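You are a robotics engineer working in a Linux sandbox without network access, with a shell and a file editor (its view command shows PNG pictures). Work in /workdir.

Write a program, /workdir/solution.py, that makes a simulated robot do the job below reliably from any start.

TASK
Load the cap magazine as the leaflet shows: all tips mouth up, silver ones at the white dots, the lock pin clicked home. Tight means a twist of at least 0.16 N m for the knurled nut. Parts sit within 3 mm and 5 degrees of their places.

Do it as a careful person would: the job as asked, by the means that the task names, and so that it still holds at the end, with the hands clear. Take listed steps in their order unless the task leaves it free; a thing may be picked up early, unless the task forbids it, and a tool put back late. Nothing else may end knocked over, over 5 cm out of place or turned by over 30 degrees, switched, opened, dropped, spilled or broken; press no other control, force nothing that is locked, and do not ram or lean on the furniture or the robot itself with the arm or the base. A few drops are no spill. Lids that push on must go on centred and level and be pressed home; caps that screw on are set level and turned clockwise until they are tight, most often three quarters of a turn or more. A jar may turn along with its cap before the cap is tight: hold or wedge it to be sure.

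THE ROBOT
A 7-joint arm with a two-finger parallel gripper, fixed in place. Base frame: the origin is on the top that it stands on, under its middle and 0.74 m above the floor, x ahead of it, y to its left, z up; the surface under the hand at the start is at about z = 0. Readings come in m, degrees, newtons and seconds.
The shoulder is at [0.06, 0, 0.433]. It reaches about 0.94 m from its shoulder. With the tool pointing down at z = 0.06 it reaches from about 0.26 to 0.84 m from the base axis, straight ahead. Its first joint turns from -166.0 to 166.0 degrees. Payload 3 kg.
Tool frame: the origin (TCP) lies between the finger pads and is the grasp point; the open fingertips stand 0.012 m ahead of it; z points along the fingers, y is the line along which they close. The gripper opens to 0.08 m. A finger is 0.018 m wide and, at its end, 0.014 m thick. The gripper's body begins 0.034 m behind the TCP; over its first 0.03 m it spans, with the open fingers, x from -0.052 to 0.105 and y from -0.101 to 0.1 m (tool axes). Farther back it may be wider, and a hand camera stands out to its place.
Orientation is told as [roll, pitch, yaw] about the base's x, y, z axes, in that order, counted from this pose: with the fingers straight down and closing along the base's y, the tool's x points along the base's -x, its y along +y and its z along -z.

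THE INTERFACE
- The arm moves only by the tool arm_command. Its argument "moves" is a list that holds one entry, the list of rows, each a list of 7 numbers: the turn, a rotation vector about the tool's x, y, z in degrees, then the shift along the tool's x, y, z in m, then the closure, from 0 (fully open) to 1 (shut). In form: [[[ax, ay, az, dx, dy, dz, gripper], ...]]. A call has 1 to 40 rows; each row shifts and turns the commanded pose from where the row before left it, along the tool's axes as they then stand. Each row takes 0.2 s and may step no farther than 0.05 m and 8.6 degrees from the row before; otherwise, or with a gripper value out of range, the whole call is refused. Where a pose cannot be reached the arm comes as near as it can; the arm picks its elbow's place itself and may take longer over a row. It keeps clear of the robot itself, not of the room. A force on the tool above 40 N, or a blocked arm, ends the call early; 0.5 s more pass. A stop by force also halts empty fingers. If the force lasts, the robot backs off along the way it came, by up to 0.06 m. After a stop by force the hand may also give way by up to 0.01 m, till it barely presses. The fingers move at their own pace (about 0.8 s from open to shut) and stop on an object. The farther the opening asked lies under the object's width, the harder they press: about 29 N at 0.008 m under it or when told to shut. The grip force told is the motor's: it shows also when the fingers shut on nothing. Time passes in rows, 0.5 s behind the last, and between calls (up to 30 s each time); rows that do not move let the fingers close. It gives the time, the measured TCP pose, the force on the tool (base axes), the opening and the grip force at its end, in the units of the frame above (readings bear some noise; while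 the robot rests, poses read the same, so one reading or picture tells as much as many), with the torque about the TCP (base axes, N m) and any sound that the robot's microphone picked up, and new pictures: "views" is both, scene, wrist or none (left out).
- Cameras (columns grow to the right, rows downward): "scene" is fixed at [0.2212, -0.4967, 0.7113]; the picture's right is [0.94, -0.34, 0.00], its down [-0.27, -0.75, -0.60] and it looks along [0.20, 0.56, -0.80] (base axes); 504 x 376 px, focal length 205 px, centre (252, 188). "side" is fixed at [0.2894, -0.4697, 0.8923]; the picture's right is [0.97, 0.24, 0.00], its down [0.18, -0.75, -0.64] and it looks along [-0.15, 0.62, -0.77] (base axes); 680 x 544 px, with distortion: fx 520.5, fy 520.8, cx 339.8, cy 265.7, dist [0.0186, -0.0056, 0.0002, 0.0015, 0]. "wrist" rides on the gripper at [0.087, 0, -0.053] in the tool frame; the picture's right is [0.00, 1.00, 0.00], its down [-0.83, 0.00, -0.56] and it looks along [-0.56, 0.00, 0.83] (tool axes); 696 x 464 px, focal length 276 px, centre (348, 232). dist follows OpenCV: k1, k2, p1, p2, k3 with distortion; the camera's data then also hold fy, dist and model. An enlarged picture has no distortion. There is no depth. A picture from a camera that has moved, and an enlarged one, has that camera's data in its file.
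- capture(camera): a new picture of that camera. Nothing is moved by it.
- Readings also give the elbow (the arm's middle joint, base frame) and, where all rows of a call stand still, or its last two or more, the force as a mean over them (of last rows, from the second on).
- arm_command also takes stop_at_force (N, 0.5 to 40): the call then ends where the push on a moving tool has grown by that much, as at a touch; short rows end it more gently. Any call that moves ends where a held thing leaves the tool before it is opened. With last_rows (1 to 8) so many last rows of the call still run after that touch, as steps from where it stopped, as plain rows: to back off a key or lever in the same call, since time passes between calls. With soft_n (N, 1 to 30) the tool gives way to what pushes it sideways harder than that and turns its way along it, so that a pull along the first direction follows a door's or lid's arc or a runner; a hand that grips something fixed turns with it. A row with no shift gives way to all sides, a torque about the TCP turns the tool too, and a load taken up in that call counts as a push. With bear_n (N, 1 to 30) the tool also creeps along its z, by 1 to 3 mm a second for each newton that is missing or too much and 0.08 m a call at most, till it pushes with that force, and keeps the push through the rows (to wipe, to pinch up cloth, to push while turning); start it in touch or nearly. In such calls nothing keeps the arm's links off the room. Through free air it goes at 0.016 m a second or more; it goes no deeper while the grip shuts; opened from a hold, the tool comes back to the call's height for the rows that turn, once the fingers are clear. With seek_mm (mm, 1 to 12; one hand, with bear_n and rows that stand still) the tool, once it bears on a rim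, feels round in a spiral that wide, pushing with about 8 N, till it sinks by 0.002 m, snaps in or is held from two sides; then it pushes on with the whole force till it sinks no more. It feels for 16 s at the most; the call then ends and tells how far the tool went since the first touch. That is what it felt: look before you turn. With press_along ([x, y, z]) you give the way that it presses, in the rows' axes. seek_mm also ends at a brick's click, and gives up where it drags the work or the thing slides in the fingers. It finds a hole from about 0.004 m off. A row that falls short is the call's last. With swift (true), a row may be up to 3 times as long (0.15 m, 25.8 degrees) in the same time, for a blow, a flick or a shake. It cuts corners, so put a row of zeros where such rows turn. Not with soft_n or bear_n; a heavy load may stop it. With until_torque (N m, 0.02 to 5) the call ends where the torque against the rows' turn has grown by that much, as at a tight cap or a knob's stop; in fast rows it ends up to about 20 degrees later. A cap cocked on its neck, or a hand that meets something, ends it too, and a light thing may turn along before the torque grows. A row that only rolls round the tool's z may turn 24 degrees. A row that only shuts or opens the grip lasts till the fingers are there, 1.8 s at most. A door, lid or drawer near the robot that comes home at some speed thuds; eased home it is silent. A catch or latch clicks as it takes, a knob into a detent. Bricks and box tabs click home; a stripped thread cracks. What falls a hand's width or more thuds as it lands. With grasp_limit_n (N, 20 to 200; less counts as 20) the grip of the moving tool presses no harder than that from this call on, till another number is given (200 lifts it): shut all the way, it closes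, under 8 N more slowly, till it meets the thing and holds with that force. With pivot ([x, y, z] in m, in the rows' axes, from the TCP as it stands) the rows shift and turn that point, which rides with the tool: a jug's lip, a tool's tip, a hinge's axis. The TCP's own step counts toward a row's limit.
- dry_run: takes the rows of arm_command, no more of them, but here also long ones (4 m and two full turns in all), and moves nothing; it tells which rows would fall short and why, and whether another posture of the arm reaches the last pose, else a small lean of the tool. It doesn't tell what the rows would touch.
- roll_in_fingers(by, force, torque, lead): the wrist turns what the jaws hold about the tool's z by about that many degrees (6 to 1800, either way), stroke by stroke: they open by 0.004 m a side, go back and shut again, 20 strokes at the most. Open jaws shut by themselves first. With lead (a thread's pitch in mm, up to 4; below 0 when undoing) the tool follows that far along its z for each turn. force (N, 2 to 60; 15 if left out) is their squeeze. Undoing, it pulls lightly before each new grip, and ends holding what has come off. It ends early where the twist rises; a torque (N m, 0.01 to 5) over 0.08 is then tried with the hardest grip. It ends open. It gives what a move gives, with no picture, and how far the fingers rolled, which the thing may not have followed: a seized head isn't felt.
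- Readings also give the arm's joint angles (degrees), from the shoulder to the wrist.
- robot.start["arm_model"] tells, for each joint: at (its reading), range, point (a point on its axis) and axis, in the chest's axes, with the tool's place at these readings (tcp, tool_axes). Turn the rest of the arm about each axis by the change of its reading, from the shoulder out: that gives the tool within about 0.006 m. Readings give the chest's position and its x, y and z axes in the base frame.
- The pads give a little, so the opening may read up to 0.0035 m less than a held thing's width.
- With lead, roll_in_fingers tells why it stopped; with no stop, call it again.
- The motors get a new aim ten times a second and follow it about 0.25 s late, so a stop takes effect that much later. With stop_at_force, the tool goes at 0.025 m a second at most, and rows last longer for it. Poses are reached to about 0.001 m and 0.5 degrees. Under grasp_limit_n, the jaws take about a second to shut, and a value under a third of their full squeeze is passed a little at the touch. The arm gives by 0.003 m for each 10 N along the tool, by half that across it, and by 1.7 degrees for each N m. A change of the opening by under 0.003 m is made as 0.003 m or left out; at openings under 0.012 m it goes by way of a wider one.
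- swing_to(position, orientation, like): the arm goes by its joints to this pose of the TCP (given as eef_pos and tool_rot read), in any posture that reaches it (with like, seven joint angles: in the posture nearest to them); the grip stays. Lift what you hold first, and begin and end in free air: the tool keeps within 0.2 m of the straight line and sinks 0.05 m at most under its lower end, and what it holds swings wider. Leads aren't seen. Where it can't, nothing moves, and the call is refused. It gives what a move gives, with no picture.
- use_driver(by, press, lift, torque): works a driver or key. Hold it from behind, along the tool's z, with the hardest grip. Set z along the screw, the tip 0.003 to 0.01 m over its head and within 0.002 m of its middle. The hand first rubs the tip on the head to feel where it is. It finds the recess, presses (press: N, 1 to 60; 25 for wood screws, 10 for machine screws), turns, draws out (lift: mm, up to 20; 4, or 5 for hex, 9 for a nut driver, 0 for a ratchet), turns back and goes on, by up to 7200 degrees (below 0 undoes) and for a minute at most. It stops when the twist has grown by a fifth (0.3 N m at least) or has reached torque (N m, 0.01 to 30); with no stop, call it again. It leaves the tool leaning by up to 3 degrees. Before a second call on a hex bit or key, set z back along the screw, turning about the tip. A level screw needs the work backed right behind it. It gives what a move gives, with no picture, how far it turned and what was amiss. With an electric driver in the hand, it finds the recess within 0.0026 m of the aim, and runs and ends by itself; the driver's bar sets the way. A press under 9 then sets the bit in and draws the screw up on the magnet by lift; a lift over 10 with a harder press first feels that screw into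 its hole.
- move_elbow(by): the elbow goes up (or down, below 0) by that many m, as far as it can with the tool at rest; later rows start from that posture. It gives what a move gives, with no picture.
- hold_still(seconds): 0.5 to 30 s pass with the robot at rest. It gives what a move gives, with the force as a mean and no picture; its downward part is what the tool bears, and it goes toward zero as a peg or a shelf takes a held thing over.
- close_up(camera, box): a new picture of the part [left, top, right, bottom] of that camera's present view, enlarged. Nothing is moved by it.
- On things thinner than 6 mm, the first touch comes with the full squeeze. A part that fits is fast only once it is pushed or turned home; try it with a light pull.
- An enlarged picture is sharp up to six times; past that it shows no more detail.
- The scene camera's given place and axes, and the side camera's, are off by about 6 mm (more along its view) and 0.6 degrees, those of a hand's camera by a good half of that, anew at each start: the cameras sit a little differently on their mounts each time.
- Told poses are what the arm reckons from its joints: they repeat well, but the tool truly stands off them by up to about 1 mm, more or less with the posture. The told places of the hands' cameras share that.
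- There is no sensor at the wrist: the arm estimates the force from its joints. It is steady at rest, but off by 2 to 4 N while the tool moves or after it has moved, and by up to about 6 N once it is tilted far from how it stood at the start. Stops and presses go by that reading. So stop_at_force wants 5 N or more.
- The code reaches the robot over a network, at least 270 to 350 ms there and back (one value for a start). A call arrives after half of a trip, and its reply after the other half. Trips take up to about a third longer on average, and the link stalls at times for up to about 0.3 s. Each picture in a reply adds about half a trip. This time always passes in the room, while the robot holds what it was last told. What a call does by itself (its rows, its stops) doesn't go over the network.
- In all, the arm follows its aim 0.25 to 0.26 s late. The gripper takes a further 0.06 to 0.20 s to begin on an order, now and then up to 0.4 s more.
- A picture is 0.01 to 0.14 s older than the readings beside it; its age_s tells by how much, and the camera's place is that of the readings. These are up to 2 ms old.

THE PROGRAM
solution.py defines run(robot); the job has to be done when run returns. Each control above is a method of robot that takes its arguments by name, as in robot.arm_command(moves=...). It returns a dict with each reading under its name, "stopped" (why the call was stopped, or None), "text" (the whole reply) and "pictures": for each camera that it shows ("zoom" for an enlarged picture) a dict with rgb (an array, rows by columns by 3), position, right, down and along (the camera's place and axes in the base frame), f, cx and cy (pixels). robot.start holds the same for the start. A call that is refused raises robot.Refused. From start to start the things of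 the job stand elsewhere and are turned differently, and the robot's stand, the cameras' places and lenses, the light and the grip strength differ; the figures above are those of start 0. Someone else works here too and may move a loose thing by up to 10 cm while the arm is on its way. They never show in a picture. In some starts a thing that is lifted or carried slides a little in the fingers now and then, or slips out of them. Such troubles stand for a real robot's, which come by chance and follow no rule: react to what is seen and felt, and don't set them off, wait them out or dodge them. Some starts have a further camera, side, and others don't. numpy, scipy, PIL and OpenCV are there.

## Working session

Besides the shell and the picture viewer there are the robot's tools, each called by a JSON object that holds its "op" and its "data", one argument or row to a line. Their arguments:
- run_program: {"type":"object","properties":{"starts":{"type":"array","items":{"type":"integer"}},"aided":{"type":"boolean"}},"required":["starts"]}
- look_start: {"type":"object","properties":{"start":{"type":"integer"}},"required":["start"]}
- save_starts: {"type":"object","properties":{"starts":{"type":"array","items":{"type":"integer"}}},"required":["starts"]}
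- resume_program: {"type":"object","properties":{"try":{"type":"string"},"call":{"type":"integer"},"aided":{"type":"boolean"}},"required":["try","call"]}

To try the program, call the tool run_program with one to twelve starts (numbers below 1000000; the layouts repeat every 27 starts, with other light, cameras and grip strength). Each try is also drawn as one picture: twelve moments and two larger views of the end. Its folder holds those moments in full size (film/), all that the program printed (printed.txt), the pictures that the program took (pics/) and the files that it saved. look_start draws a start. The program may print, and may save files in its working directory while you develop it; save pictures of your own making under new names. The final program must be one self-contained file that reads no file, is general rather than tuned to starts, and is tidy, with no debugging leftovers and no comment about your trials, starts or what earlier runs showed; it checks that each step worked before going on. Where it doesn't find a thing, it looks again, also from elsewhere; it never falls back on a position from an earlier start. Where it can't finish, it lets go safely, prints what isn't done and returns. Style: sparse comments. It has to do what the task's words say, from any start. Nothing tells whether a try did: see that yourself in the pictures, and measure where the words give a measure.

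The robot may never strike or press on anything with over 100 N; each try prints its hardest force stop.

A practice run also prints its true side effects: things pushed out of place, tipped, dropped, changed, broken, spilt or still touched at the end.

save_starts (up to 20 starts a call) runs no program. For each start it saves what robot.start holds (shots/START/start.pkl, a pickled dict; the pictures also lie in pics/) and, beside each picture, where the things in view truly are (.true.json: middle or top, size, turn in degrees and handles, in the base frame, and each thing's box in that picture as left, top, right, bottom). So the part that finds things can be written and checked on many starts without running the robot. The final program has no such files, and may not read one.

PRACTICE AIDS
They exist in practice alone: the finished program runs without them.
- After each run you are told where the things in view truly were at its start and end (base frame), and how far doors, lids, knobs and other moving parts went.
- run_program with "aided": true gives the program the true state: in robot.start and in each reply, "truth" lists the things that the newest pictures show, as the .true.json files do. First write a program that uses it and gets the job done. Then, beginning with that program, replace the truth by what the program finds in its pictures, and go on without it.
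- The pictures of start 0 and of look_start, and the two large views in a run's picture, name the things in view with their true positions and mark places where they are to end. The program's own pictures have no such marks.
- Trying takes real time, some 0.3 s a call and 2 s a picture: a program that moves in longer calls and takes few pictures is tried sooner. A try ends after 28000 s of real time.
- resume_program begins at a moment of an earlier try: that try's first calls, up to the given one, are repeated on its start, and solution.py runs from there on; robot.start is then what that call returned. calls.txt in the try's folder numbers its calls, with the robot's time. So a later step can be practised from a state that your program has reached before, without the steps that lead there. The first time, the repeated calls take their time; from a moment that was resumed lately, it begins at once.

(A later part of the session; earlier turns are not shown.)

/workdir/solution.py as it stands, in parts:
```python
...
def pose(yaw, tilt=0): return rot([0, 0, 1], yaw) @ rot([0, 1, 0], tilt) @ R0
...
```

{"op": "run_program", "data": {
  "starts": [1],
  "aided": true
}}

```text
start 1: the program ran to its end; ended at 6 s after 8 calls; force stops 0; side effects: none; picture: runs/009_start1/film.png
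truly, at the start (base frame, m): pocket wheel middle [0.405, 0.374, 0.013], turned 170.0 degrees; copper tip middle [0.559, 0.486, 0.012], turned -95.0 degrees; copper tip middle [0.485, 0.487, 0.012], turned 52.0 degrees; copper tip middle [0.573, 0.352, 0.012], turned -121.0 degrees; copper tip middle [0.744, 0.39, 0.016], turned -171.0 degrees; copper tip middle [0.583, 0.416, 0.012], turned -8.0 degrees; copper tip middle [0.75, 0.351, 0.016], turned -171.0 degrees; silver tip middle [0.16, -0.073, 0.012], turned 50.0 degrees; silver tip middle [0.208, -0.028, 0.016], turned -124.0 degrees; silver tip middle [0.246, -0.25, 0.012], turned -111.0 degrees; silver tip middle [0.242, -0.05, 0.016], turned -124.0 degrees; drum cover middle [0.298, 0.071, 0.009], turned 150.0 degrees; knurled nut middle [0.665, 0.25, 0.008], turned -55.0 degrees; lock pin middle [0.373, -0.102, 0.008], turned -104.0 degrees; pin block middle [0.417, -0.021, 0.011], turned -135.0 degrees; leaflet middle [0.671, -0.069, 0.133], turned -124.0 degrees
truly, at the end (base frame, m): pocket wheel middle [0.405, 0.374, 0.013], turned 170.0 degrees; copper tip middle [0.559, 0.486, 0.012], turned -95.0 degrees; copper tip middle [0.485, 0.487, 0.012], turned 52.0 degrees; copper tip middle [0.573, 0.352, 0.012], turned -121.0 degrees; copper tip middle [0.744, 0.39, 0.016], turned -171.0 degrees; copper tip middle [0.583, 0.416, 0.012], turned -8.0 degrees; copper tip middle [0.75, 0.351, 0.016], turned -171.0 degrees; silver tip middle [0.16, -0.073, 0.012], turned 50.0 degrees; silver tip middle [0.208, -0.028, 0.016], turned -124.0 degrees; silver tip middle [0.246, -0.25, 0.012], turned -111.0 degrees; silver tip middle [0.242, -0.05, 0.016], turned -124.0 degrees; drum cover middle [0.298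, 0.071, 0.009], turned 150.0 degrees; knurled nut middle [0.665, 0.25, 0.008], turned -55.0 degrees; lock pin middle [0.373, -0.102, 0.008], turned -104.0 degrees
[40.8, 6.3, 31.3, 142.7, -6.3, 32.2, 17.5] [0.1999 0.4506 0.2501] (array([0.2001, 0.4507, 0.2502]), array([[-0.5032, -0.8642,  0.0007],
       [-0.8642,  0.5032, -0.0027],
       [ 0.002 , -0.0019, -1.    ]]))
A box n0 2 [0.08, 0.33, 0.03] 0.4s would fall short: row 34, 35, 36, 37, 38, 39, 40 (row 34: the arm would meet the robot's body; short by 0.004 m and 0.0 degrees; no clear posture reaches the last pose from here; it does with the tool turned by [-21.0, -21.0, 0.0] degrees about the base axes)
A2 cam n0 1 [0.08, 0.38, 0.03] 0.3s would fall short: row 30, 31, 32, 33, 34, 35, 36, 37, 38, 39, 40 (row 30: the arm would meet the robot's body; short by 0.005 m and 0.0 degrees; no clear posture reaches the last pose from here; it does with the tool turned by [-15.0, 0.0, 0.0] degrees about the base axes)
A3 body n0 1 [0.08, 0.38, 0.03] 0.3s would fall short: row 34, 35, 36, 37, 38, 39, 40 (row 34: the arm would meet the robot's body; short by 0.004 m and 0.0 degrees; no clear posture reaches the last pose from here; it does with the tool turned by [-30.0, 0.0, 0.0] degrees about the base axes)
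B fingers n0 2 [0.08, 0.29, 0.09] 0.3s would fall short: row 34, 35, 36, 37, 38, 39, 40 (row 34: joint 6, 7 at its end (1 is at the shoulder); short by 0.004 m and 1.0 degrees; no clear posture reaches the last pose from here)
C down n0 3 [0.12, 0.2, 0.17] 0.4s would fall short: row 3, 4, 5, 6, 7, 8, 9, 10, 11, 12, 13, 14, 15, 16, 17, 18, 19, 20, 21, 22, 23, 24, 25, 26, 27, 28, 29, 30, 31, 32, 33, 34, 35, 36, 37, 38, 39, 40 (row 3: the arm would meet the robot's body; short by 0.053 m and 0.0 degrees; no clear posture reaches the last pose from here; it does with the tool turned by [0.0, 30.0, 0.0] degrees about the base axes)
dict_keys(['stopped', 'text', 'taken', 'truth', 'pictures'])
4.66 times; it has an f, cx and cy of its own
```

```bash
cd /workdir
mkdir -p src; cat > src/a_geometry.py <<'E'
"""Loads the cap magazine: wheel, silver tips, copper tips, cover, nut, lock pin."""
import heapq
import re

import cv2
import numpy as np
from scipy.optimize import least_squares
from scipy.spatial.transform import Rotation

UP = np.array([0.0, 0.0, 1.0])
DOWNWARD = np.diag([-1.0, 1.0, -1.0])


class Trouble(Exception):
    """A step did not work out."""


# ---------------------------------------------------------------- geometry

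def turn(axis, degrees):
    a = np.radians(np.asarray(degrees, float))
    i, j = (axis + 1) % 3, (axis + 2) % 3
    M = np.zeros(a.shape + (3, 3))
    M[..., axis, axis] = 1
    M[..., i, i] = M[..., j, j] = np.cos(a)
    M[..., j, i] = np.sin(a)
    M[..., i, j] = -np.sin(a)
    return M


def spin(vector):
    return Rotation.from_rotvec(vector).as_matrix()


def attitude(yaw, tilt=0.0):
    """Tool axes; a positive tilt lifts the camera's side."""
    return turn(2, yaw) @ turn(1, tilt) @ DOWNWARD


def heading(degrees):
    a = np.radians(degrees)
    return np.stack([np.cos(a), np.sin(a), 0 * a], -1)


def bearing(v):
    return np.degrees(np.arctan2(v[..., 1], v[..., 0]))


def wrap(degrees, period=360):
    return (degrees + period / 2) % period - period / 2


def length(v):
    return np.linalg.norm(v, axis=-1)


def unit(v):
    return v / np.maximum(length(v), 1e-12)[..., None]


def apart(a, b):
    return length(np.asarray(a)[..., :2] - np.asarray(b)[..., :2])


def at_height(p, z):
    return np.array([p[0], p[1], z])


def angle_between(a, b):
    return np.degrees(np.arccos(np.clip((unit(a) * unit(b)).sum(-1), -1, 1)))


def swivel(a, b):
    """The least rotation that takes direction a to direction b."""
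    return spin(unit(np.cross(a, b)) * np.radians(angle_between(a, b)))


class Solid:
    """A convex obstacle, as outward planes, inside a ball."""

    def __init__(self, normals, points, centre=(0, 0, 0), radius=9.0):
        self.normals = unit(np.array(normals, float))
        self.offsets = (self.normals * np.array(points, float)).sum(1)
        self.centre, self.radius = np.array(centre, float), radius

    def distance(self, P):
        return (self.normals @ P.T - self.offsets[:, None]).max(0)


def column(c, r, top, bottom=-0.01):
    ring = heading(np.arange(0, 360, 22.5))
    mid = at_height(c, (top + bottom) / 2)
    return Solid([*ring, UP, -UP], [*(mid + r * ring), top * UP, bottom * UP], mid, np.hypot(r, (top - bottom) / 2))


def slab(c, yaw, half, top, bottom=-0.01):
    ring = heading(yaw + np.arange(0, 360, 90.0))
    mid = at_height(c, (top + bottom) / 2)
    return Solid([*ring, UP, -UP], [*(mid + np.tile(half, 2)[:, None] * ring), top * UP, bottom * UP], mid,
                 length([*half, (top - bottom) / 2]))


def clearance(P, radii, solids, cap=0.04):
    """The least distance of each of n sets of balls (n x k x 3) from the solids."""
    out = np.full(len(P), cap)
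    lo, hi = P.min(1), P.max(1)
    for s in solids:
        near = length(np.clip(s.centre, lo, hi) - s.centre) < s.radius + cap + np.max(radii)
        if near.any():
            d = s.distance(P[near].reshape(-1, 3)).reshape(-1, P.shape[1]) - radii
            out[near] = np.minimum(out[near], d.min(1))
    return out


E
cat > src/b_robot.py <<'E'
# ---------------------------------------------------------------- the robot's shape and kinematics

SHOULDER = np.array([0.06, 0.0, 0.433])
UPPER_ARM, FOREARM = np.array([0.0825, 0, 0.316]), np.array([-0.0825, 0, 0.384])
WRIST_TO_TOOL = np.array([-0.088, 0, 0.207])
LIMITS = np.array([[-164, 164], [-99, 99], [-164, 164], [6, 174], [-164, 164], [-33, 179], [-209, 119]], float)
FULL_GAP = 0.08
PAD = np.array([0, 0, 0.0036])
CAMERA_AT = np.array([0.0868, 0, -0.0534])
CAMERA_AXES = np.array([[0, -0.8268, -0.5625], [1, 0, 0], [0, -0.5625, 0.8268]])

# Balls (x, y, z, r in mm) on each link, from the shoulder to the hand.
LINK_BALLS = [np.array(balls) / 1000 for balls in (
    [(0, -75, 0, 58), (0, -35, -60, 60)],
    [(0, 75, 0, 58), (0, 35, 60, 60), (0, 0, 120, 58), (0, 0, 180, 58)],
    [(-82, 0, -80, 60), (-40, 35, -35, 58), (0, 60, 0, 55)],
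    [(0, -60, 0, 55), (-40, -35, 40, 58), (-82, 0, 90, 58)],
    [(0, 0, -230, 58), (0, 40, -180, 50), (0, 80, -130, 34), (0, 90, -80, 36), (0, 80, -5, 53), (0, 30, 0, 50)],
    [(0, -5, 0, 50), (-45, 0, 0, 50), (-88, 0, -35, 50), (-88, 0, 15, 48)],
    [(0, 0, -135, 48), (0, -70, -125, 28), (0, 78, -108, 26), (0, -75, -68, 36), (0, 75, -68, 36),
     (93, 0, -65, 26), (-40, 0, -64, 26)])]
BALL_RADII = np.concatenate([b[:, 3] for b in LINK_BALLS])
BALL_LINK = np.concatenate([[i] * len(b) for i, b in enumerate(LINK_BALLS)])
BALL_PAIRS = np.nonzero((BALL_LINK[None] - BALL_LINK[:, None] >= 3)
                        | ((BALL_LINK[None] == 6) & (BALL_LINK[:, None] == 4)))
OUTER_BALLS = (BALL_LINK >= 2) & (np.arange(len(BALL_LINK)) < len(BALL_LINK) - 4)
STAND = [slab([-0.028, 0.044], 0, [0.175, 0.175], 0.101, 0.068), column([0, 0], 0.112, 0.07),
         column(SHOULDER, 0.076, 0.24, 0.1), slab([-0.005, 0], 0, [0.092, 0.085], 0.24, 0.1),
         column(SHOULDER, 0.06, 0.49, 0.24), column([-0.17, 0.175], 0.04, 1.5, 0.1)]


def shell(lo, hi, step):
    """Points on the faces of a box given in mm."""
    axes = [np.linspace(a, b, int(np.ceil((b - a) / step)) + 1) for a, b in zip(lo, hi)]
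    P = np.stack(np.meshgrid(*axes), -1).reshape(-1, 3)
    return P[((P == lo) | (P == hi)).any(1)] / 1000


FINGER = np.vstack([shell((-9, 0, -5), (9, 14, 9.5), 7.5), shell((-6.5, 0, 12), (6.5, 14, 12.3), 14),
                    shell((-10, 11, -15), (10, 20, -14), 10), shell((-11, 12, -34), (11, 26, -22), 14)])
HAND = np.vstack([shell((-20, -101, -42), (20, 101, -34), 11), shell((-24, -101, -106), (24, 101, -56), 26),
                  shell((-53, -18, -84), (-30, 18, -45), 13), shell((30, -8, -92), (75, 8, -68), 16),
                  shell((-17, -14, -26), (17, 14, 1), 14) @ CAMERA_AXES.T + CAMERA_AT])


def finger_points(gap):
    finger = FINGER + [0, gap / 2, 0]
    return np.vstack([finger, finger * [1, -1, 1]])


def place_points(points, p, R):
    return p[..., None, :] + points @ np.swapaxes(R, -1, -2)


def chain(q):
    """The place and axes of each link for joint readings q."""
    R1 = turn(2, q[..., 0])
    R2 = R1 @ turn(1, q[..., 1])
    R3 = R2 @ turn(2, q[..., 2])
    R4 = R3 @ turn(1, q[..., 3])
    R5 = R4 @ turn(2, q[..., 4])
    R6 = R5 @ turn(1, q[..., 5])
    elbow = SHOULDER + R3 @ UPPER_ARM
    wrist = elbow + R4 @ FOREARM
    shoulder = np.broadcast_to(SHOULDER, elbow.shape)
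    return [(shoulder, R1), (shoulder, R2), (elbow, R3), (elbow, R4), (wrist, R5), (wrist, R6),
            (wrist + R6 @ WRIST_TO_TOOL, R6 @ turn(2, q[..., 6]))]


def postures(p, R, q7=np.arange(-203.0, 116.0, 3.0)):
    """The elbow-up postures that put the tool at this pose, one for each feasible last-joint angle."""
    R6 = R @ turn(2, -q7)
    d = p - R6 @ WRIST_TO_TOOL - SHOULDER
    a, b = length(UPPER_ARM), length(FOREARM)
    found = []
    with np.errstate(invalid='ignore'):
        q4 = np.degrees(np.arccos((length(d) ** 2 - a * a - b * b) / (2 * a * b))) + angle_between(UPPER_ARM, FOREARM)
        v4 = turn(1, -q4) @ UPPER_ARM + FOREARM
        v6 = np.einsum('nij,ni->nj', R6, d)
        roll = np.degrees(np.arcsin(-v6[:, 1] / v4[:, 0]))
        for q5 in (roll, wrap(180 - roll)):
            q6 = wrap(np.degrees(np.arctan2(v4[:, 0] * np.cos(np.radians(q5)), v4[:, 2])
                                 - np.arctan2(v6[:, 0], v6[:, 2])))
            R3 = R6 @ turn(1, -q6) @ turn(2, -q5) @ turn(1, -q4)
            for s in (1, -1):
                found.append(np.stack([bearing(s * R3[:, :, 2]), s * np.degrees(np.arccos(R3[:, 2, 2])),
                                       bearing(s * R3[:, 2] * [-1, 1, 0]), q4, q5, q6, q7], 1))
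    q = np.vstack(found)
    return q[(joint_room(q) > 2) & (abs(q[:, 2]) < 110) & (q[:, 3] > 30)]


def joint_room(q):
    return np.minimum(q - LIMITS[:, 0], LIMITS[:, 1] - q).min(-1)


def arm_clearance(q, solids):
    balls = np.concatenate([place_points(b[:, :3], *link) for b, link in zip(LINK_BALLS, chain(q))], 1)
    i, j = BALL_PAIRS
    own = (length(balls[:, i] - balls[:, j]) - BALL_RADII[i] - BALL_RADII[j]).min(1)
    return np.minimum(own + 0.005, clearance(balls[:, OUTER_BALLS], BALL_RADII[OUTER_BALLS], solids))


def best_posture(p, R, solids, near, keep=0.15):
    """The easiest clear posture for a tool pose and its cost, or (None, inf)."""
    q = postures(p, R)
    if not len(q):
        return None, np.inf
    room = arm_clearance(q, solids)
    cost = (0.12 * abs(q[:, 2]) + 0.06 * abs(q[:, 4]) + keep * length(q - near) / 3
            + 1.5 * np.maximum(18 - joint_room(q), 0) + 0.8 * np.maximum(50 - q[:, 3], 0) + 600 * (0.04 - room))
    cost[room < 0.004] = np.inf
    k = cost.argmin()
    return (q[k], cost[k]) if np.isfinite(cost[k]) else (None, np.inf)


E
cat > src/c_arm.py <<'E'
# ---------------------------------------------------------------- moving

class Arm:
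    def __init__(self, robot):
        self.robot = robot
        self.closure = 0.0
        self.sounds = ''
        self.take(robot.start)

    def take(self, reply):
        self.p = np.array(reply['eef_pos'], float)
        self.R = Rotation.from_euler('xyz', reply['tool_rot'], degrees=True).as_matrix() @ DOWNWARD
        self.q = np.array(reply['joint angles'], float)
        self.gap = reply['finger_gap']
        self.force = np.array(reply['wrist_force'], float)
        self.stopped = reply['stopped']
        self.text = reply['text']
        return reply

    def rows(self, way, step, bend=6.0):
        rows, p, R = [], self.p, self.R
        for goal, axes in way:
            vector = Rotation.from_matrix(R.T @ axes).as_rotvec()
            n = int(max(1, np.ceil(length(goal - p) / step), np.ceil(np.degrees(length(vector)) / bend)))
            for i in range(n):
                shift = (R @ spin(vector * i / n)).T @ (goal - p) / n
                rows.append([*np.degrees(vector / n).tolist(), *shift.tolist(), self.closure])
            p, R = goal, axes
        return rows

    def send(self, rows, **options):
        for i in range(0, len(rows), 40):
            self.take(self.robot.arm_command(moves=[rows[i:i + 40]], **options))
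            if self.stopped:
                return False
        return True

    def move(self, p, R=None, step=0.015, **options):
        """A straight move; False if it was stopped."""
        return self.send(self.rows([(p, self.R if R is None else R)], step), **options)

    def swing(self, q):
        p, R = chain(q)[-1]
        angles = Rotation.from_matrix(R @ DOWNWARD).as_euler('xyz', degrees=True)
        self.take(self.robot.swing_to(position=p.tolist(), orientation=angles.tolist(), like=q.tolist()))
        return not self.stopped

    def set_gap(self, gap):
        self.closure = float(np.clip(1 - gap / FULL_GAP, 0, 1))
        self.send([[0, 0, 0, 0, 0, 0, self.closure]])

    def rest(self, seconds=0.5):
        self.take(self.robot.hold_still(seconds=seconds))


E
cat > dev/e4.py <<'E'
import time
np.set_printoptions(precision=4, suppress=True, linewidth=160)
def run(robot):
    a = Arm(robot); S = STAND + [Solid([UP], [0 * UP])]
    t0 = time.time()
    def say(n): print('%-8s' % n, np.round(a.p * 1e3, 1), np.round(Rotation.from_matrix(a.R @ DOWNWARD).as_euler('xyz', degrees=True), 1), a.q, a.force, a.gap, a.text.split('\n')[0], 'real %.1f' % (time.time() - t0))
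    for p, R in (([.3, .45, .3], attitude(60)), ([.35, -.2, .35], attitude(120, 30)), ([.45, .3, .15], attitude(0))):
        q, c = best_posture(np.array(p), R, S, a.q); print(p, q, c)
        a.swing(q); say('swing'); 
        a.rest(); say('rest'); a.rest(); say('rest')
    print(a.text)
    for k in range(2): a.send([[0] * 7]); say('zero')
    for k in range(3): a.send([[0, 0, 0, .0003, 0, 0, 0]]); say('+.3'); a.rest(); say('rest')
    a.send([[0, 0, 0, 0, 0, .02, 0]] * 4); say('down80'); a.rest(); say('rest');  a.rest(); say('rest')
    a.send([[0, 0, 0, 0, .01, 0, 0]] * 3); say('y30'); a.rest(); say('rest')
    a.set_gap(0); say('shut'); print(a.text)
    a.move(np.array([.52, .42, .02]), attitude(0)); say('low'); a.rest(); say('rest')
    a.move(np.array([.52, .42, .005]), step=.001, stop_at_force=5); say('touch'); print(a.stopped); a.rest(); say('rest')
    a.send([[0, 0, 0, 0, 0, 0, 1]]); say('zero')
    a.send([[0, 0, 0, 0, 0, -.005, 1]]); say('up5'); a.rest(); say('rest')
    a.move(np.array([.52, .42, .011]), step=.001); say('press'); a.rest(); say('rest')
    a.send([[0, 0, 0, 0, 0, 0, 1]]); say('zero');a.send([[0, 0, 0, 0, 0, 0, 1]]); say('zero')
    a.send([[0, 0, 0, 0, 0, -.01, 1]]); say('up10'); a.rest(); say('rest')
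    for k in range(3): robot.capture(camera='wrist')
    say('3pics')
E
cat src/a_* src/b_* src/c_* dev/e4.py > solution.py
```

```text
(no output)
```

{"op": "run_program", "data": {
  "starts": [1],
  "aided": true
}}

```text
start 1: the program ran to its end; ended at 59 s after 39 calls; force stops 0; side effects: none; picture: runs/010_start1/film.png
truly, at the start (base frame, m): pocket wheel middle [0.405, 0.374, 0.013], turned 170.0 degrees; copper tip middle [0.559, 0.486, 0.012], turned -95.0 degrees; copper tip middle [0.485, 0.487, 0.012], turned 52.0 degrees; copper tip middle [0.573, 0.352, 0.012], turned -121.0 degrees; copper tip middle [0.744, 0.39, 0.016], turned -171.0 degrees; copper tip middle [0.583, 0.416, 0.012], turned -8.0 degrees; copper tip middle [0.75, 0.351, 0.016], turned -171.0 degrees; silver tip middle [0.16, -0.073, 0.012], turned 50.0 degrees; silver tip middle [0.208, -0.028, 0.016], turned -124.0 degrees; silver tip middle [0.246, -0.25, 0.012], turned -111.0 degrees; silver tip middle [0.242, -0.05, 0.016], turned -124.0 degrees; drum cover middle [0.298, 0.071, 0.009], turned 150.0 degrees; knurled nut middle [0.665, 0.25, 0.008], turned -55.0 degrees; lock pin middle [0.373, -0.102, 0.008], turned -104.0 degrees; pin block middle [0.417, -0.021, 0.011], turned -135.0 degrees; leaflet middle [0.671, -0.069, 0.133], turned -124.0 degrees
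truly, at the end (base frame, m): pocket wheel middle [0.405, 0.374, 0.013], turned 170.0 degrees; copper tip middle [0.559, 0.486, 0.012], turned -95.0 degrees; copper tip middle [0.485, 0.487, 0.012], turned 52.0 degrees; copper tip middle [0.573, 0.352, 0.012], turned -121.0 degrees; copper tip middle [0.744, 0.39, 0.016], turned -171.0 degrees; copper tip middle [0.583, 0.416, 0.012], turned -8.0 degrees; copper tip middle [0.75, 0.351, 0.016], turned -171.0 degrees; silver tip middle [0.16, -0.073, 0.012], turned 50.0 degrees; silver tip middle [0.208, -0.028, 0.016], turned -124.0 degrees; silver tip middle [0.246, -0.25, 0.012], turned -111.0 degrees; silver tip middle [0.242, -0.05, 0.016], turned -124.0 degrees; drum cover middle [0.298, 0.071, 0.009], turned 150.0 degrees; knurled nut middle [0.665, 0.25, 0.008], turned -55.0 degrees; lock pin middle [0.373, -0.102, 0.008], turned -104.0 degrees; copper tip block middle [0.724, 0.387, 0.008], turned -171.0 degrees
 -0.3 129.8   0.7  13.   40. ] [-0.7 -0.6 -0.8] 0.0 time_s: 37.7 real 6.8
time_s: 37.7
eef_pos: [0.449, 0.3301, 0.0702]
tool_rot: [-0.1, 0.1, -0.2]
wrist_force: [-0.7, -0.6, -0.8]
mean force: [-0.75, -0.55, -0.89]
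wrist_torque: [0.22, -0.23, -0.1]
finger_gap: 0.0
grasp_force: 26.5
joint angles: [40.7, 37.5, -0.3, 129.8, 0.7, 13.0, 40.0]
elbow: [0.256, 0.168, 0.6341]
joints allow a turn about the tool's z of: [120.0, -290.0]
chest position: [-0.0, -0.0, 0.433]
chest axes: [[1.0, 0.0, 0.0], [0.0, 1.0, 0.0], [0.0, 0.0, 1.0]]
low      [519.6 420.4  20. ] [-0.1  0.1  0.1] [ 42.9  55.1  -0.4 101.4   0.8  23.7  41.9] [0.6 0.6 0.4] 0.0 time_s: 40.4 real 7.2
rest     [519.6 419.9  19.9] [0.  0.  0.1] [ 42.8  55.   -0.4 101.5   0.8  23.5  41.8] [0.6 0.7 0. ] 0.0 time_s: 41.7 real 7.5
touch    [520.1 420.4  12.6] [0.  0.  0.1] [ 42.8  56.2  -0.4 100.7   0.8  23.2  41.8] [ 0.8 -0.3  0.6] 0.0 time_s: 44.5 real 8.0
stopped in row 10: the force on the tool changed by as much as was asked; the commanded pose now lies on the row's line, as far along as the tool got
rest     [520.1 420.4  12.6] [0.  0.  0.1] [ 42.8  56.2  -0.4 100.7   0.8  23.1  41.8] [ 1.2  0.1 -0.1] 0.0 time_s: 45.9 real 8.3
zero     [520.1 420.4  12.6] [0.  0.  0.1] [ 42.8  56.2  -0.4 100.7   0.8  23.1  41.8] [ 1.2  0.1 -0.1] 0.0 time_s: 47.0 real 8.6
up5      [519.9 420.1  17.8] [0.  0.  0.1] [ 42.8  55.4  -0.4 101.2   0.8  23.4  41.8] [ 0.6  0.8 -0.8] 0.0 time_s: 48.0 real 8.8
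rest     [519.9 420.1  17.6] [0.  0.  0.1] [ 42.8  55.4  -0.4 101.2   0.8  23.4  41.8] [ 0.6  0.8 -0.8] 0.0 time_s: 49.4 real 9.1
press    [520.3 420.5  12.6] [0.  0.  0.1] [ 42.8  56.2  -0.4 100.6   0.8  23.2  41.8] [-1.2 -0.9  2.4] 0.0 time_s: 51.6 real 9.5
rest     [520.3 420.5  12.6] [0.  0.  0.1] [ 42.8  56.2  -0.4 100.6   0.8  23.2  41.8] [-1.1 -0.8  2.4] 0.0 time_s: 52.9 real 9.9
zero     [520.3 420.5  12.6] [0.  0.  0.1] [ 42.8  56.2  -0.4 100.6   0.8  23.2  41.8] [-1.1 -0.8  2.5] 0.0 time_s: 53.9 real 10.1
zero     [520.3 420.5  12.6] [0.  0.  0.1] [ 42.8  56.2  -0.4 100.6   0.8  23.2  41.8] [-0.9 -0.7  2.5] 0.0 time_s: 54.9 real 10.4
up10     [519.7 420.   20.8] [0.  0.  0.1] [ 42.8  54.9  -0.4 101.6   0.8  23.5  41.8] [-0.6  0.4 -1.9] 0.0 time_s: 56.0 real 10.7
rest     [519.9 420.1  20.8] [0.  0.  0.1] [ 42.8  54.9  -0.4 101.6   0.8  23.5  41.8] [-0.5  0.4 -1.8] 0.0 time_s: 57.3 real 10.9
3pics    [519.9 420.1  20.8] [0.  0.  0.1] [ 42.8  54.9  -0.4 101.6   0.8  23.5  41.8] [-0.5  0.4 -1.8] 0.0 time_s: 57.3 real 12.2
```

```bash
cd /workdir; cut -c1-200 $(ls -d runs/* | tail -1)/printed.txt
```

```text
[0.3, 0.45, 0.3] [ 72.6805   4.5698 -10.7422 134.306    1.2916  41.2112   1.    ] 14.00343506626295
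swing    [299.2 450.  299.5] [ 0.  -0.1 59.9] [ 66.6   4.5  -4.6 134.5   0.5  41.    1.7] [-1.1 -0.5 -0.7] 0.08 time_s: 2.6 real 0.5
rest     [299.7 449.7 299.6] [ 0.1 -0.2 59.9] [ 66.5   4.4  -4.6 134.5   0.6  40.9   1.6] [-1.  -0.3 -0.6] 0.08 time_s: 4.0 real 0.7
rest     [299.7 449.7 299.6] [ 0.1 -0.2 59.9] [ 66.5   4.4  -4.6 134.5   0.6  40.9   1.6] [-1.  -0.4 -0.5] 0.08 time_s: 5.4 real 0.9
[0.35, -0.2, 0.35] [-39.5491 -14.6596  23.1499 149.1628 145.2668 -26.3239  73.    ] 48.109437286755735
swing    [ 349.5 -200.   350.2] [  0.1  30.  120.1] [-37.2 -14.6  21.2 149.4 144.  -26.6  74.4] [-0.3 -0.3 -1.8] 0.08 time_s: 9.8 real 1.8
rest     [ 349.5 -200.   350.2] [  0.1  30.  120.1] [-37.2 -14.5  21.2 149.4 143.9 -26.6  74.4] [-0.2  0.  -2. ] 0.08 time_s: 11.1 real 2.0
rest     [ 349.5 -200.   350.2] [  0.1  30.  120.1] [-37.2 -14.5  21.2 149.4 143.9 -26.6  74.4] [-0.1  0.  -2. ] 0.08 time_s: 12.4 real 2.3
[0.45, 0.3, 0.15] [ 38.3576  22.9052  -0.6689 137.7479   0.7858  19.35    37.    ] 18.276117158123636
swing    [449.7 300.  149.9] [-0.2  0.1 -0.1] [ 37.9  22.9  -0.3 137.6   0.1  19.7  37.6] [-0.3 -0.1 -0.2] 0.08 time_s: 16.8 real 3.1
rest     [449.9 299.9 150.1] [-0.1  0.1 -0.2] [ 37.8  22.9  -0.3 137.6   0.2  19.6  37.6] [-0.2  0.  -0.1] 0.08 time_s: 18.1 real 3.4
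rest     [449.9 299.9 150. ] [-0.1  0.1 -0.2] [ 37.8  22.9  -0.3 137.6   0.2  19.6  37.6] [-0.2  0.  -0.1] 0.08 time_s: 19.5 real 3.6
time_s: 19.5
eef_pos: [0.4499, 0.2999, 0.15]
tool_rot: [-0.1, 0.1, -0.2]
wrist_force: [-0.2, 0.0, -0.1]
mean force: [-0.19, 0.01, -0.08]
wrist_torque: [0.21, 0.08, -0.11]
finger_gap: 0.08
grasp_force: 0.1
joint angles: [37.8, 22.9, -0.3, 137.6, 0.2, 19.6, 37.6]
elbow: [0.2171, 0.1221, 0.692]
chest position: [-0.0, -0.0, 0.433]
chest axes: [[1.0, 0.0, 0.0], [0.0, 1.0, 0.0], [0.0, 0.0, 1.0]]
zero     [449.9 299.9 150. ] [-0.1  0.1 -0.2] [ 37.8  22.9  -0.3 137.6   0.2  19.6  37.6] [-0.2  0.  -0.1] 0.08 time_s: 20.6 real 3.8
zero     [449.9 299.9 150. ] [-0.1  0.1 -0.2] [ 37.8  22.9  -0.3 137.6   0.2  19.6  37.6] [-0.1 -0.1  0. ] 0.08 time_s: 21.6 real 4.0
+.3      [449.9 299.9 150. ] [-0.1  0.1 -0.2] [ 37.8  22.9  -0.3 137.6   0.2  19.6  37.6] [-0.2  0.1  0. ] 0.08 time_s: 22.7 real 4.2
rest     [449.9 299.9 150. ] [-0.1  0.1 -0.2] [ 37.8  22.9  -0.3 137.6   0.2  19.6  37.6] [-0.1 -0.1 -0.1] 0.08 time_s: 24.0 real 4.4
+.3      [449.9 299.9 150. ] [-0.1  0.1 -0.2] [ 37.8  22.9  -0.3 137.6   0.2  19.6  37.6] [-0.2  0.  -0.1] 0.08 time_s: 25.0 real 4.6
rest     [449.9 299.9 150. ] [-0.1  0.1 -0.2] [ 37.8  22.9  -0.3 137.6   0.2  19.6  37.6] [-0.1  0.   0. ] 0.08 time_s: 26.4 real 4.8
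+.3      [449.1 299.8 149.8] [-0.1  0.1 -0.2] [ 37.9  22.8  -0.3 137.8   0.2  19.5  37.7] [0.4 0.3 0.1] 0.08 time_s: 27.4 real 5.0
rest     [449.1 299.8 149.8] [-0.1  0.1 -0.2] [ 37.9  22.9  -0.2 137.8   0.2  19.6  37.7] [0.5 0.3 0.1] 0.08 time_s: 28.7 real 5.2
down80   [449.8 300.3  69.7] [-0.2  0.2 -0.2] [ 37.8  36.2  -0.1 133.2   0.3  10.8  37.6] [-0.5  0.3 -0.9] 0.08 time_s: 30.4 real 5.5
rest     [449.6 300.2  70. ] [-0.1  0.1 -0.2] [ 37.8  36.1  -0.1 133.3   0.3  10.8  37.6] [-0.5  0.3 -0.8] 0.08 time_s: 31.8 real 5.8
rest     [449.5 300.2  70. ] [-0.1  0.1 -0.2] [ 37.8  36.1  -0.1 133.3   0.3  10.8  37.6] [-0.5  0.3 -1. ] 0.08 time_s: 33.1 real 6.0
y30      [449.  330.   70.1] [-0.2  0.2 -0.3] [ 40.8  37.5  -0.3 129.7   0.7  13.1  40.1] [-0.8 -0.3 -0.8] 0.08 time_s: 34.6 real 6.2
rest     [449.  330.1  70.3] [-0.1  0.1 -0.2] [ 40.7  37.5  -0.3 129.8   0.7  13.   40. ] [-0.7 -0.5 -0.9] 0.08 time_s: 35.9 real 6.5
shut     [449.  330.1  70.2] [-0.1  0.1 -0.2] [ 40.7  37.5  -0.3 129.8   0.7  13.   40. ] [-0.7 -0.6 -0.8] 0.0 time_s: 37.7 real 6.8
time_s: 37.7
eef_pos: [0.449, 0.3301, 0.0702]
tool_rot: [-0.1, 0.1, -0.2]
wrist_force: [-0.7, -0.6, -0.8]
mean force: [-0.75, -0.55, -0.89]
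wrist_torque: [0.22, -0.23, -0.1]
finger_gap: 0.0
grasp_force: 26.5
joint angles: [40.7, 37.5, -0.3, 129.8, 0.7, 13.0, 40.0]
elbow: [0.256, 0.168, 0.6341]
joints allow a turn about the tool's z of: [120.0, -290.0]
chest position: [-0.0, -0.0, 0.433]
chest axes: [[1.0, 0.0, 0.0], [0.0, 1.0, 0.0], [0.0, 0.0, 1.0]]
low      [519.6 420.4  20. ] [-0.1  0.1  0.1] [ 42.9  55.1  -0.4 101.4   0.8  23.7  41.9] [0.6 0.6 0.4] 0.0 time_s: 40.4 real 7.2
rest     [519.6 419.9  19.9] [0.  0.  0.1] [ 42.8  55.   -0.4 101.5   0.8  23.5  41.8] [0.6 0.7 0. ] 0.0 time_s: 41.7 real 7.5
touch    [520.1 420.4  12.6] [0.  0.  0.1] [ 42.8  56.2  -0.4 100.7   0.8  23.2  41.8] [ 0.8 -0.3  0.6] 0.0 time_s: 44.5 real 8.0
stopped in row 10: the force on the tool changed by as much as was asked; the commanded pose now lies on the row's line, as far along as the tool got
rest     [520.1 420.4  12.6] [0.  0.  0.1] [ 42.8  56.2  -0.4 100.7   0.8  23.1  41.8] [ 1.2  0.1 -0.1] 0.0 time_s: 45.9 real 8.3
zero     [520.1 420.4  12.6] [0.  0.  0.1] [ 42.8  56.2  -0.4 100.7   0.8  23.1  41.8] [ 1.2  0.1 -0.1] 0.0 time_s: 47.0 real 8.6
up5      [519.9 420.1  17.8] [0.  0.  0.1] [ 42.8  55.4  -0.4 101.2   0.8  23.4  41.8] [ 0.6  0.8 -0.8] 0.0 time_s: 48.0 real 8.8
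rest     [519.9 420.1  17.6] [0.  0.  0.1] [ 42.8  55.4  -0.4 101.2   0.8  23.4  41.8] [ 0.6  0.8 -0.8] 0.0 time_s: 49.4 real 9.1
press    [520.3 420.5  12.6] [0.  0.  0.1] [ 42.8  56.2  -0.4 100.6   0.8  23.2  41.8] [-1.2 -0.9  2.4] 0.0 time_s: 51.6 real 9.5
rest     [520.3 420.5  12.6] [0.  0.  0.1] [ 42.8  56.2  -0.4 100.6   0.8  23.2  41.8] [-1.1 -0.8  2.4] 0.0 time_s: 52.9 real 9.9
zero     [520.3 420.5  12.6] [0.  0.  0.1] [ 42.8  56.2  -0.4 100.6   0.8  23.2  41.8] [-1.1 -0.8  2.5] 0.0 time_s: 53.9 real 10.1
zero     [520.3 420.5  12.6] [0.  0.  0.1] [ 42.8  56.2  -0.4 100.6   0.8  23.2  41.8] [-0.9 -0.7  2.5] 0.0 time_s: 54.9 real 10.4
up10     [519.7 420.   20.8] [0.  0.  0.1] [ 42.8  54.9  -0.4 101.6   0.8  23.5  41.8] [-0.6  0.4 -1.9] 0.0 time_s: 56.0 real 10.7
rest     [519.9 420.1  20.8] [0.  0.  0.1] [ 42.8  54.9  -0.4 101.6   0.8  23.5  41.8] [-0.5  0.4 -1.8] 0.0 time_s: 57.3 real 10.9
3pics    [519.9 420.1  20.8] [0.  0.  0.1] [ 42.8  54.9  -0.4 101.6   0.8  23.5  41.8] [-0.5  0.4 -1.8] 0.0 time_s: 57.3 real 12.2
```

```bash
cd /workdir
cat > src/d_picture.py <<'E'
# ---------------------------------------------------------------- pictures

class Picture:
    """A hand-camera picture. mount is the camera's offset (shift, turn) from where the robot believes it."""

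    def __init__(self, data, mount, gap):
        self.rgb = np.asarray(data['rgb'])
        self.f, self.middle = data['f'], np.array([data['cx'], data['cy']], float)
        u, _, v = np.linalg.svd(np.stack([data['right'], data['down'], data['along']], 1).astype(float))
        self.told_at, self.told_axes = np.array(data['position'], float), u @ v
        self.mount, self.gap = mount, gap
        self.tool_R = self.told_axes @ CAMERA_AXES.T
        self.tool_p = self.told_at - self.tool_R @ CAMERA_AT
        self.soft = cv2.GaussianBlur(np.sqrt(self.rgb.astype(np.float32) / 255), (0, 0), 1.0)

    def frame(self):
        return self.told_at + self.told_axes @ self.mount[:3], self.told_axes @ spin(self.mount[3:])

    @property
    def eye(self):
        return self.frame()[0]

    def project(self, P):
        eye, axes = self.frame()
        d = (P - eye) @ axes
        return d[..., :2] / np.maximum(d[..., 2:], 1e-3) * self.f + self.middle

    def ground(self, uv, z):
        eye, axes = self.frame()
        ray = np.concatenate([(uv - self.middle) / self.f, np.ones_like(uv[..., :1])], -1) @ axes.T
        return eye + ray * ((z - eye[2]) / np.minimum(ray[..., 2:], -0.05))

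    def hand_mask(self):
        mask = np.zeros(self.rgb.shape[:2], np.uint8)
        pad = shell((-10, -1, -6), (10, 15, 13), 30)
        for side in (1, -1):
            for piece in (pad, np.vstack([pad[pad[:, 2] < 0], shell((-12, 10, -36), (12, 27, -20), 30)])):
                uv = self.project(place_points((piece + [0, self.gap / 2, 0]) * [1, side, 1], self.tool_p, self.tool_R))
                cv2.fillConvexPoly(mask, cv2.convexHull(np.clip(uv, -2e4, 2e4).astype(np.int32)), 1)
        return mask

    def sample(self, image, uv):
        flat = (uv.reshape(-1, uv.shape[-2], 2) - 0.5).astype(np.float32)
        return cv2.remap(image, flat, None, cv2.INTER_LINEAR).reshape(uv.shape[:-1] + image.shape[2:])


E
cat > dev/e5.py <<'E'
import pickle
np.set_printoptions(precision=4, suppress=True, linewidth=160)
def run(robot):
    a = Arm(robot); S = STAND + [Solid([UP], [0.3 * UP])]
    out = []
    def shot(name, box=None):
        r = robot.capture(camera='wrist') if box is None else robot.close_up(camera='wrist', box=box)
        d = dict(list(r['pictures'].values())[0]); d['truth'] = r['truth']; d['gap'] = a.gap; d['name'] = name; out.append(d)
        return Picture(d, np.zeros(6), a.gap)
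    def station(eye, yaw, tilt):
        R = attitude(yaw, tilt); q, c = best_posture(eye - R @ CAMERA_AT, R, S, a.q)
        a.swing(q); a.rest()
    a.closure = 1
    a.move(at_height(a.p, 0.42), step=0.04)
    station(np.array([0.35, 0.1, 0.6]), 20, 15)
    pic = shot('over')
    g = np.arange(-0.1, 0.8, .003); X, Y = np.meshgrid(g, g - 0.2); P = np.stack([X, Y, 0 * X + .032], -1)
    rgb = pic.rgb.astype(np.float32); warm = ((rgb[..., 0] - rgb[..., 2]) / (rgb[..., 0] + rgb[..., 2] + 20) > 0.2).astype(np.float32)
    m = pic.sample(warm, pic.project(P)); k = np.zeros((47, 47), np.float32); cv2.circle(k, (23, 23), 23, 1, -1)
    sc = cv2.filter2D(m, -1, k / k.sum()); c = P.reshape(-1, 3)[sc.argmax()]
    ang = np.arange(0, 360, 3.); pp = c + heading(ang)[:, None] * np.array([.076, .08, .085])[None, :, None]; pp[..., 2] = .05
    pp2 = pp.copy(); pp2[..., 2] = .02
    s = (pic.sample(warm, pic.project(pp)) * pic.sample(warm, pic.project(pp2))).mean(1); s = s + np.roll(s, 1) + np.roll(s, -1); yaw = wrap(ang[s.argmax()])
    print('drum', c, sc.max(), yaw, list(robot.start['pictures']), pic.f, pic.rgb.shape)
    u, v = heading(yaw), heading(yaw + 90)
    for k, du in enumerate((0.3, 0, -0.33)):
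        e = c + du * u - 0.07 * v - SHOULDER; e[2] = 0; e = SHOULDER + unit(e) * np.clip(length(e), 0.33, 0.55); e[2] = 0.48
        station(e, yaw + 90, 20)
        shot(f'full{k}')
        for j, box in enumerate(([0, 0, 378, 252], [318, 0, 696, 252], [0, 212, 378, 464], [318, 212, 696, 464])): shot(f'tile{k}{j}', box)
    pickle.dump(dict(pics=out, drum=c, yaw=yaw), open('survey.pkl', 'wb'))
E
cat src/a_* src/b_* src/c_* src/d_* dev/e5.py > solution.py; df -h /workdir | tail -1
```

```text
/dev/vda        252G  1.6G   80G   2% /
```

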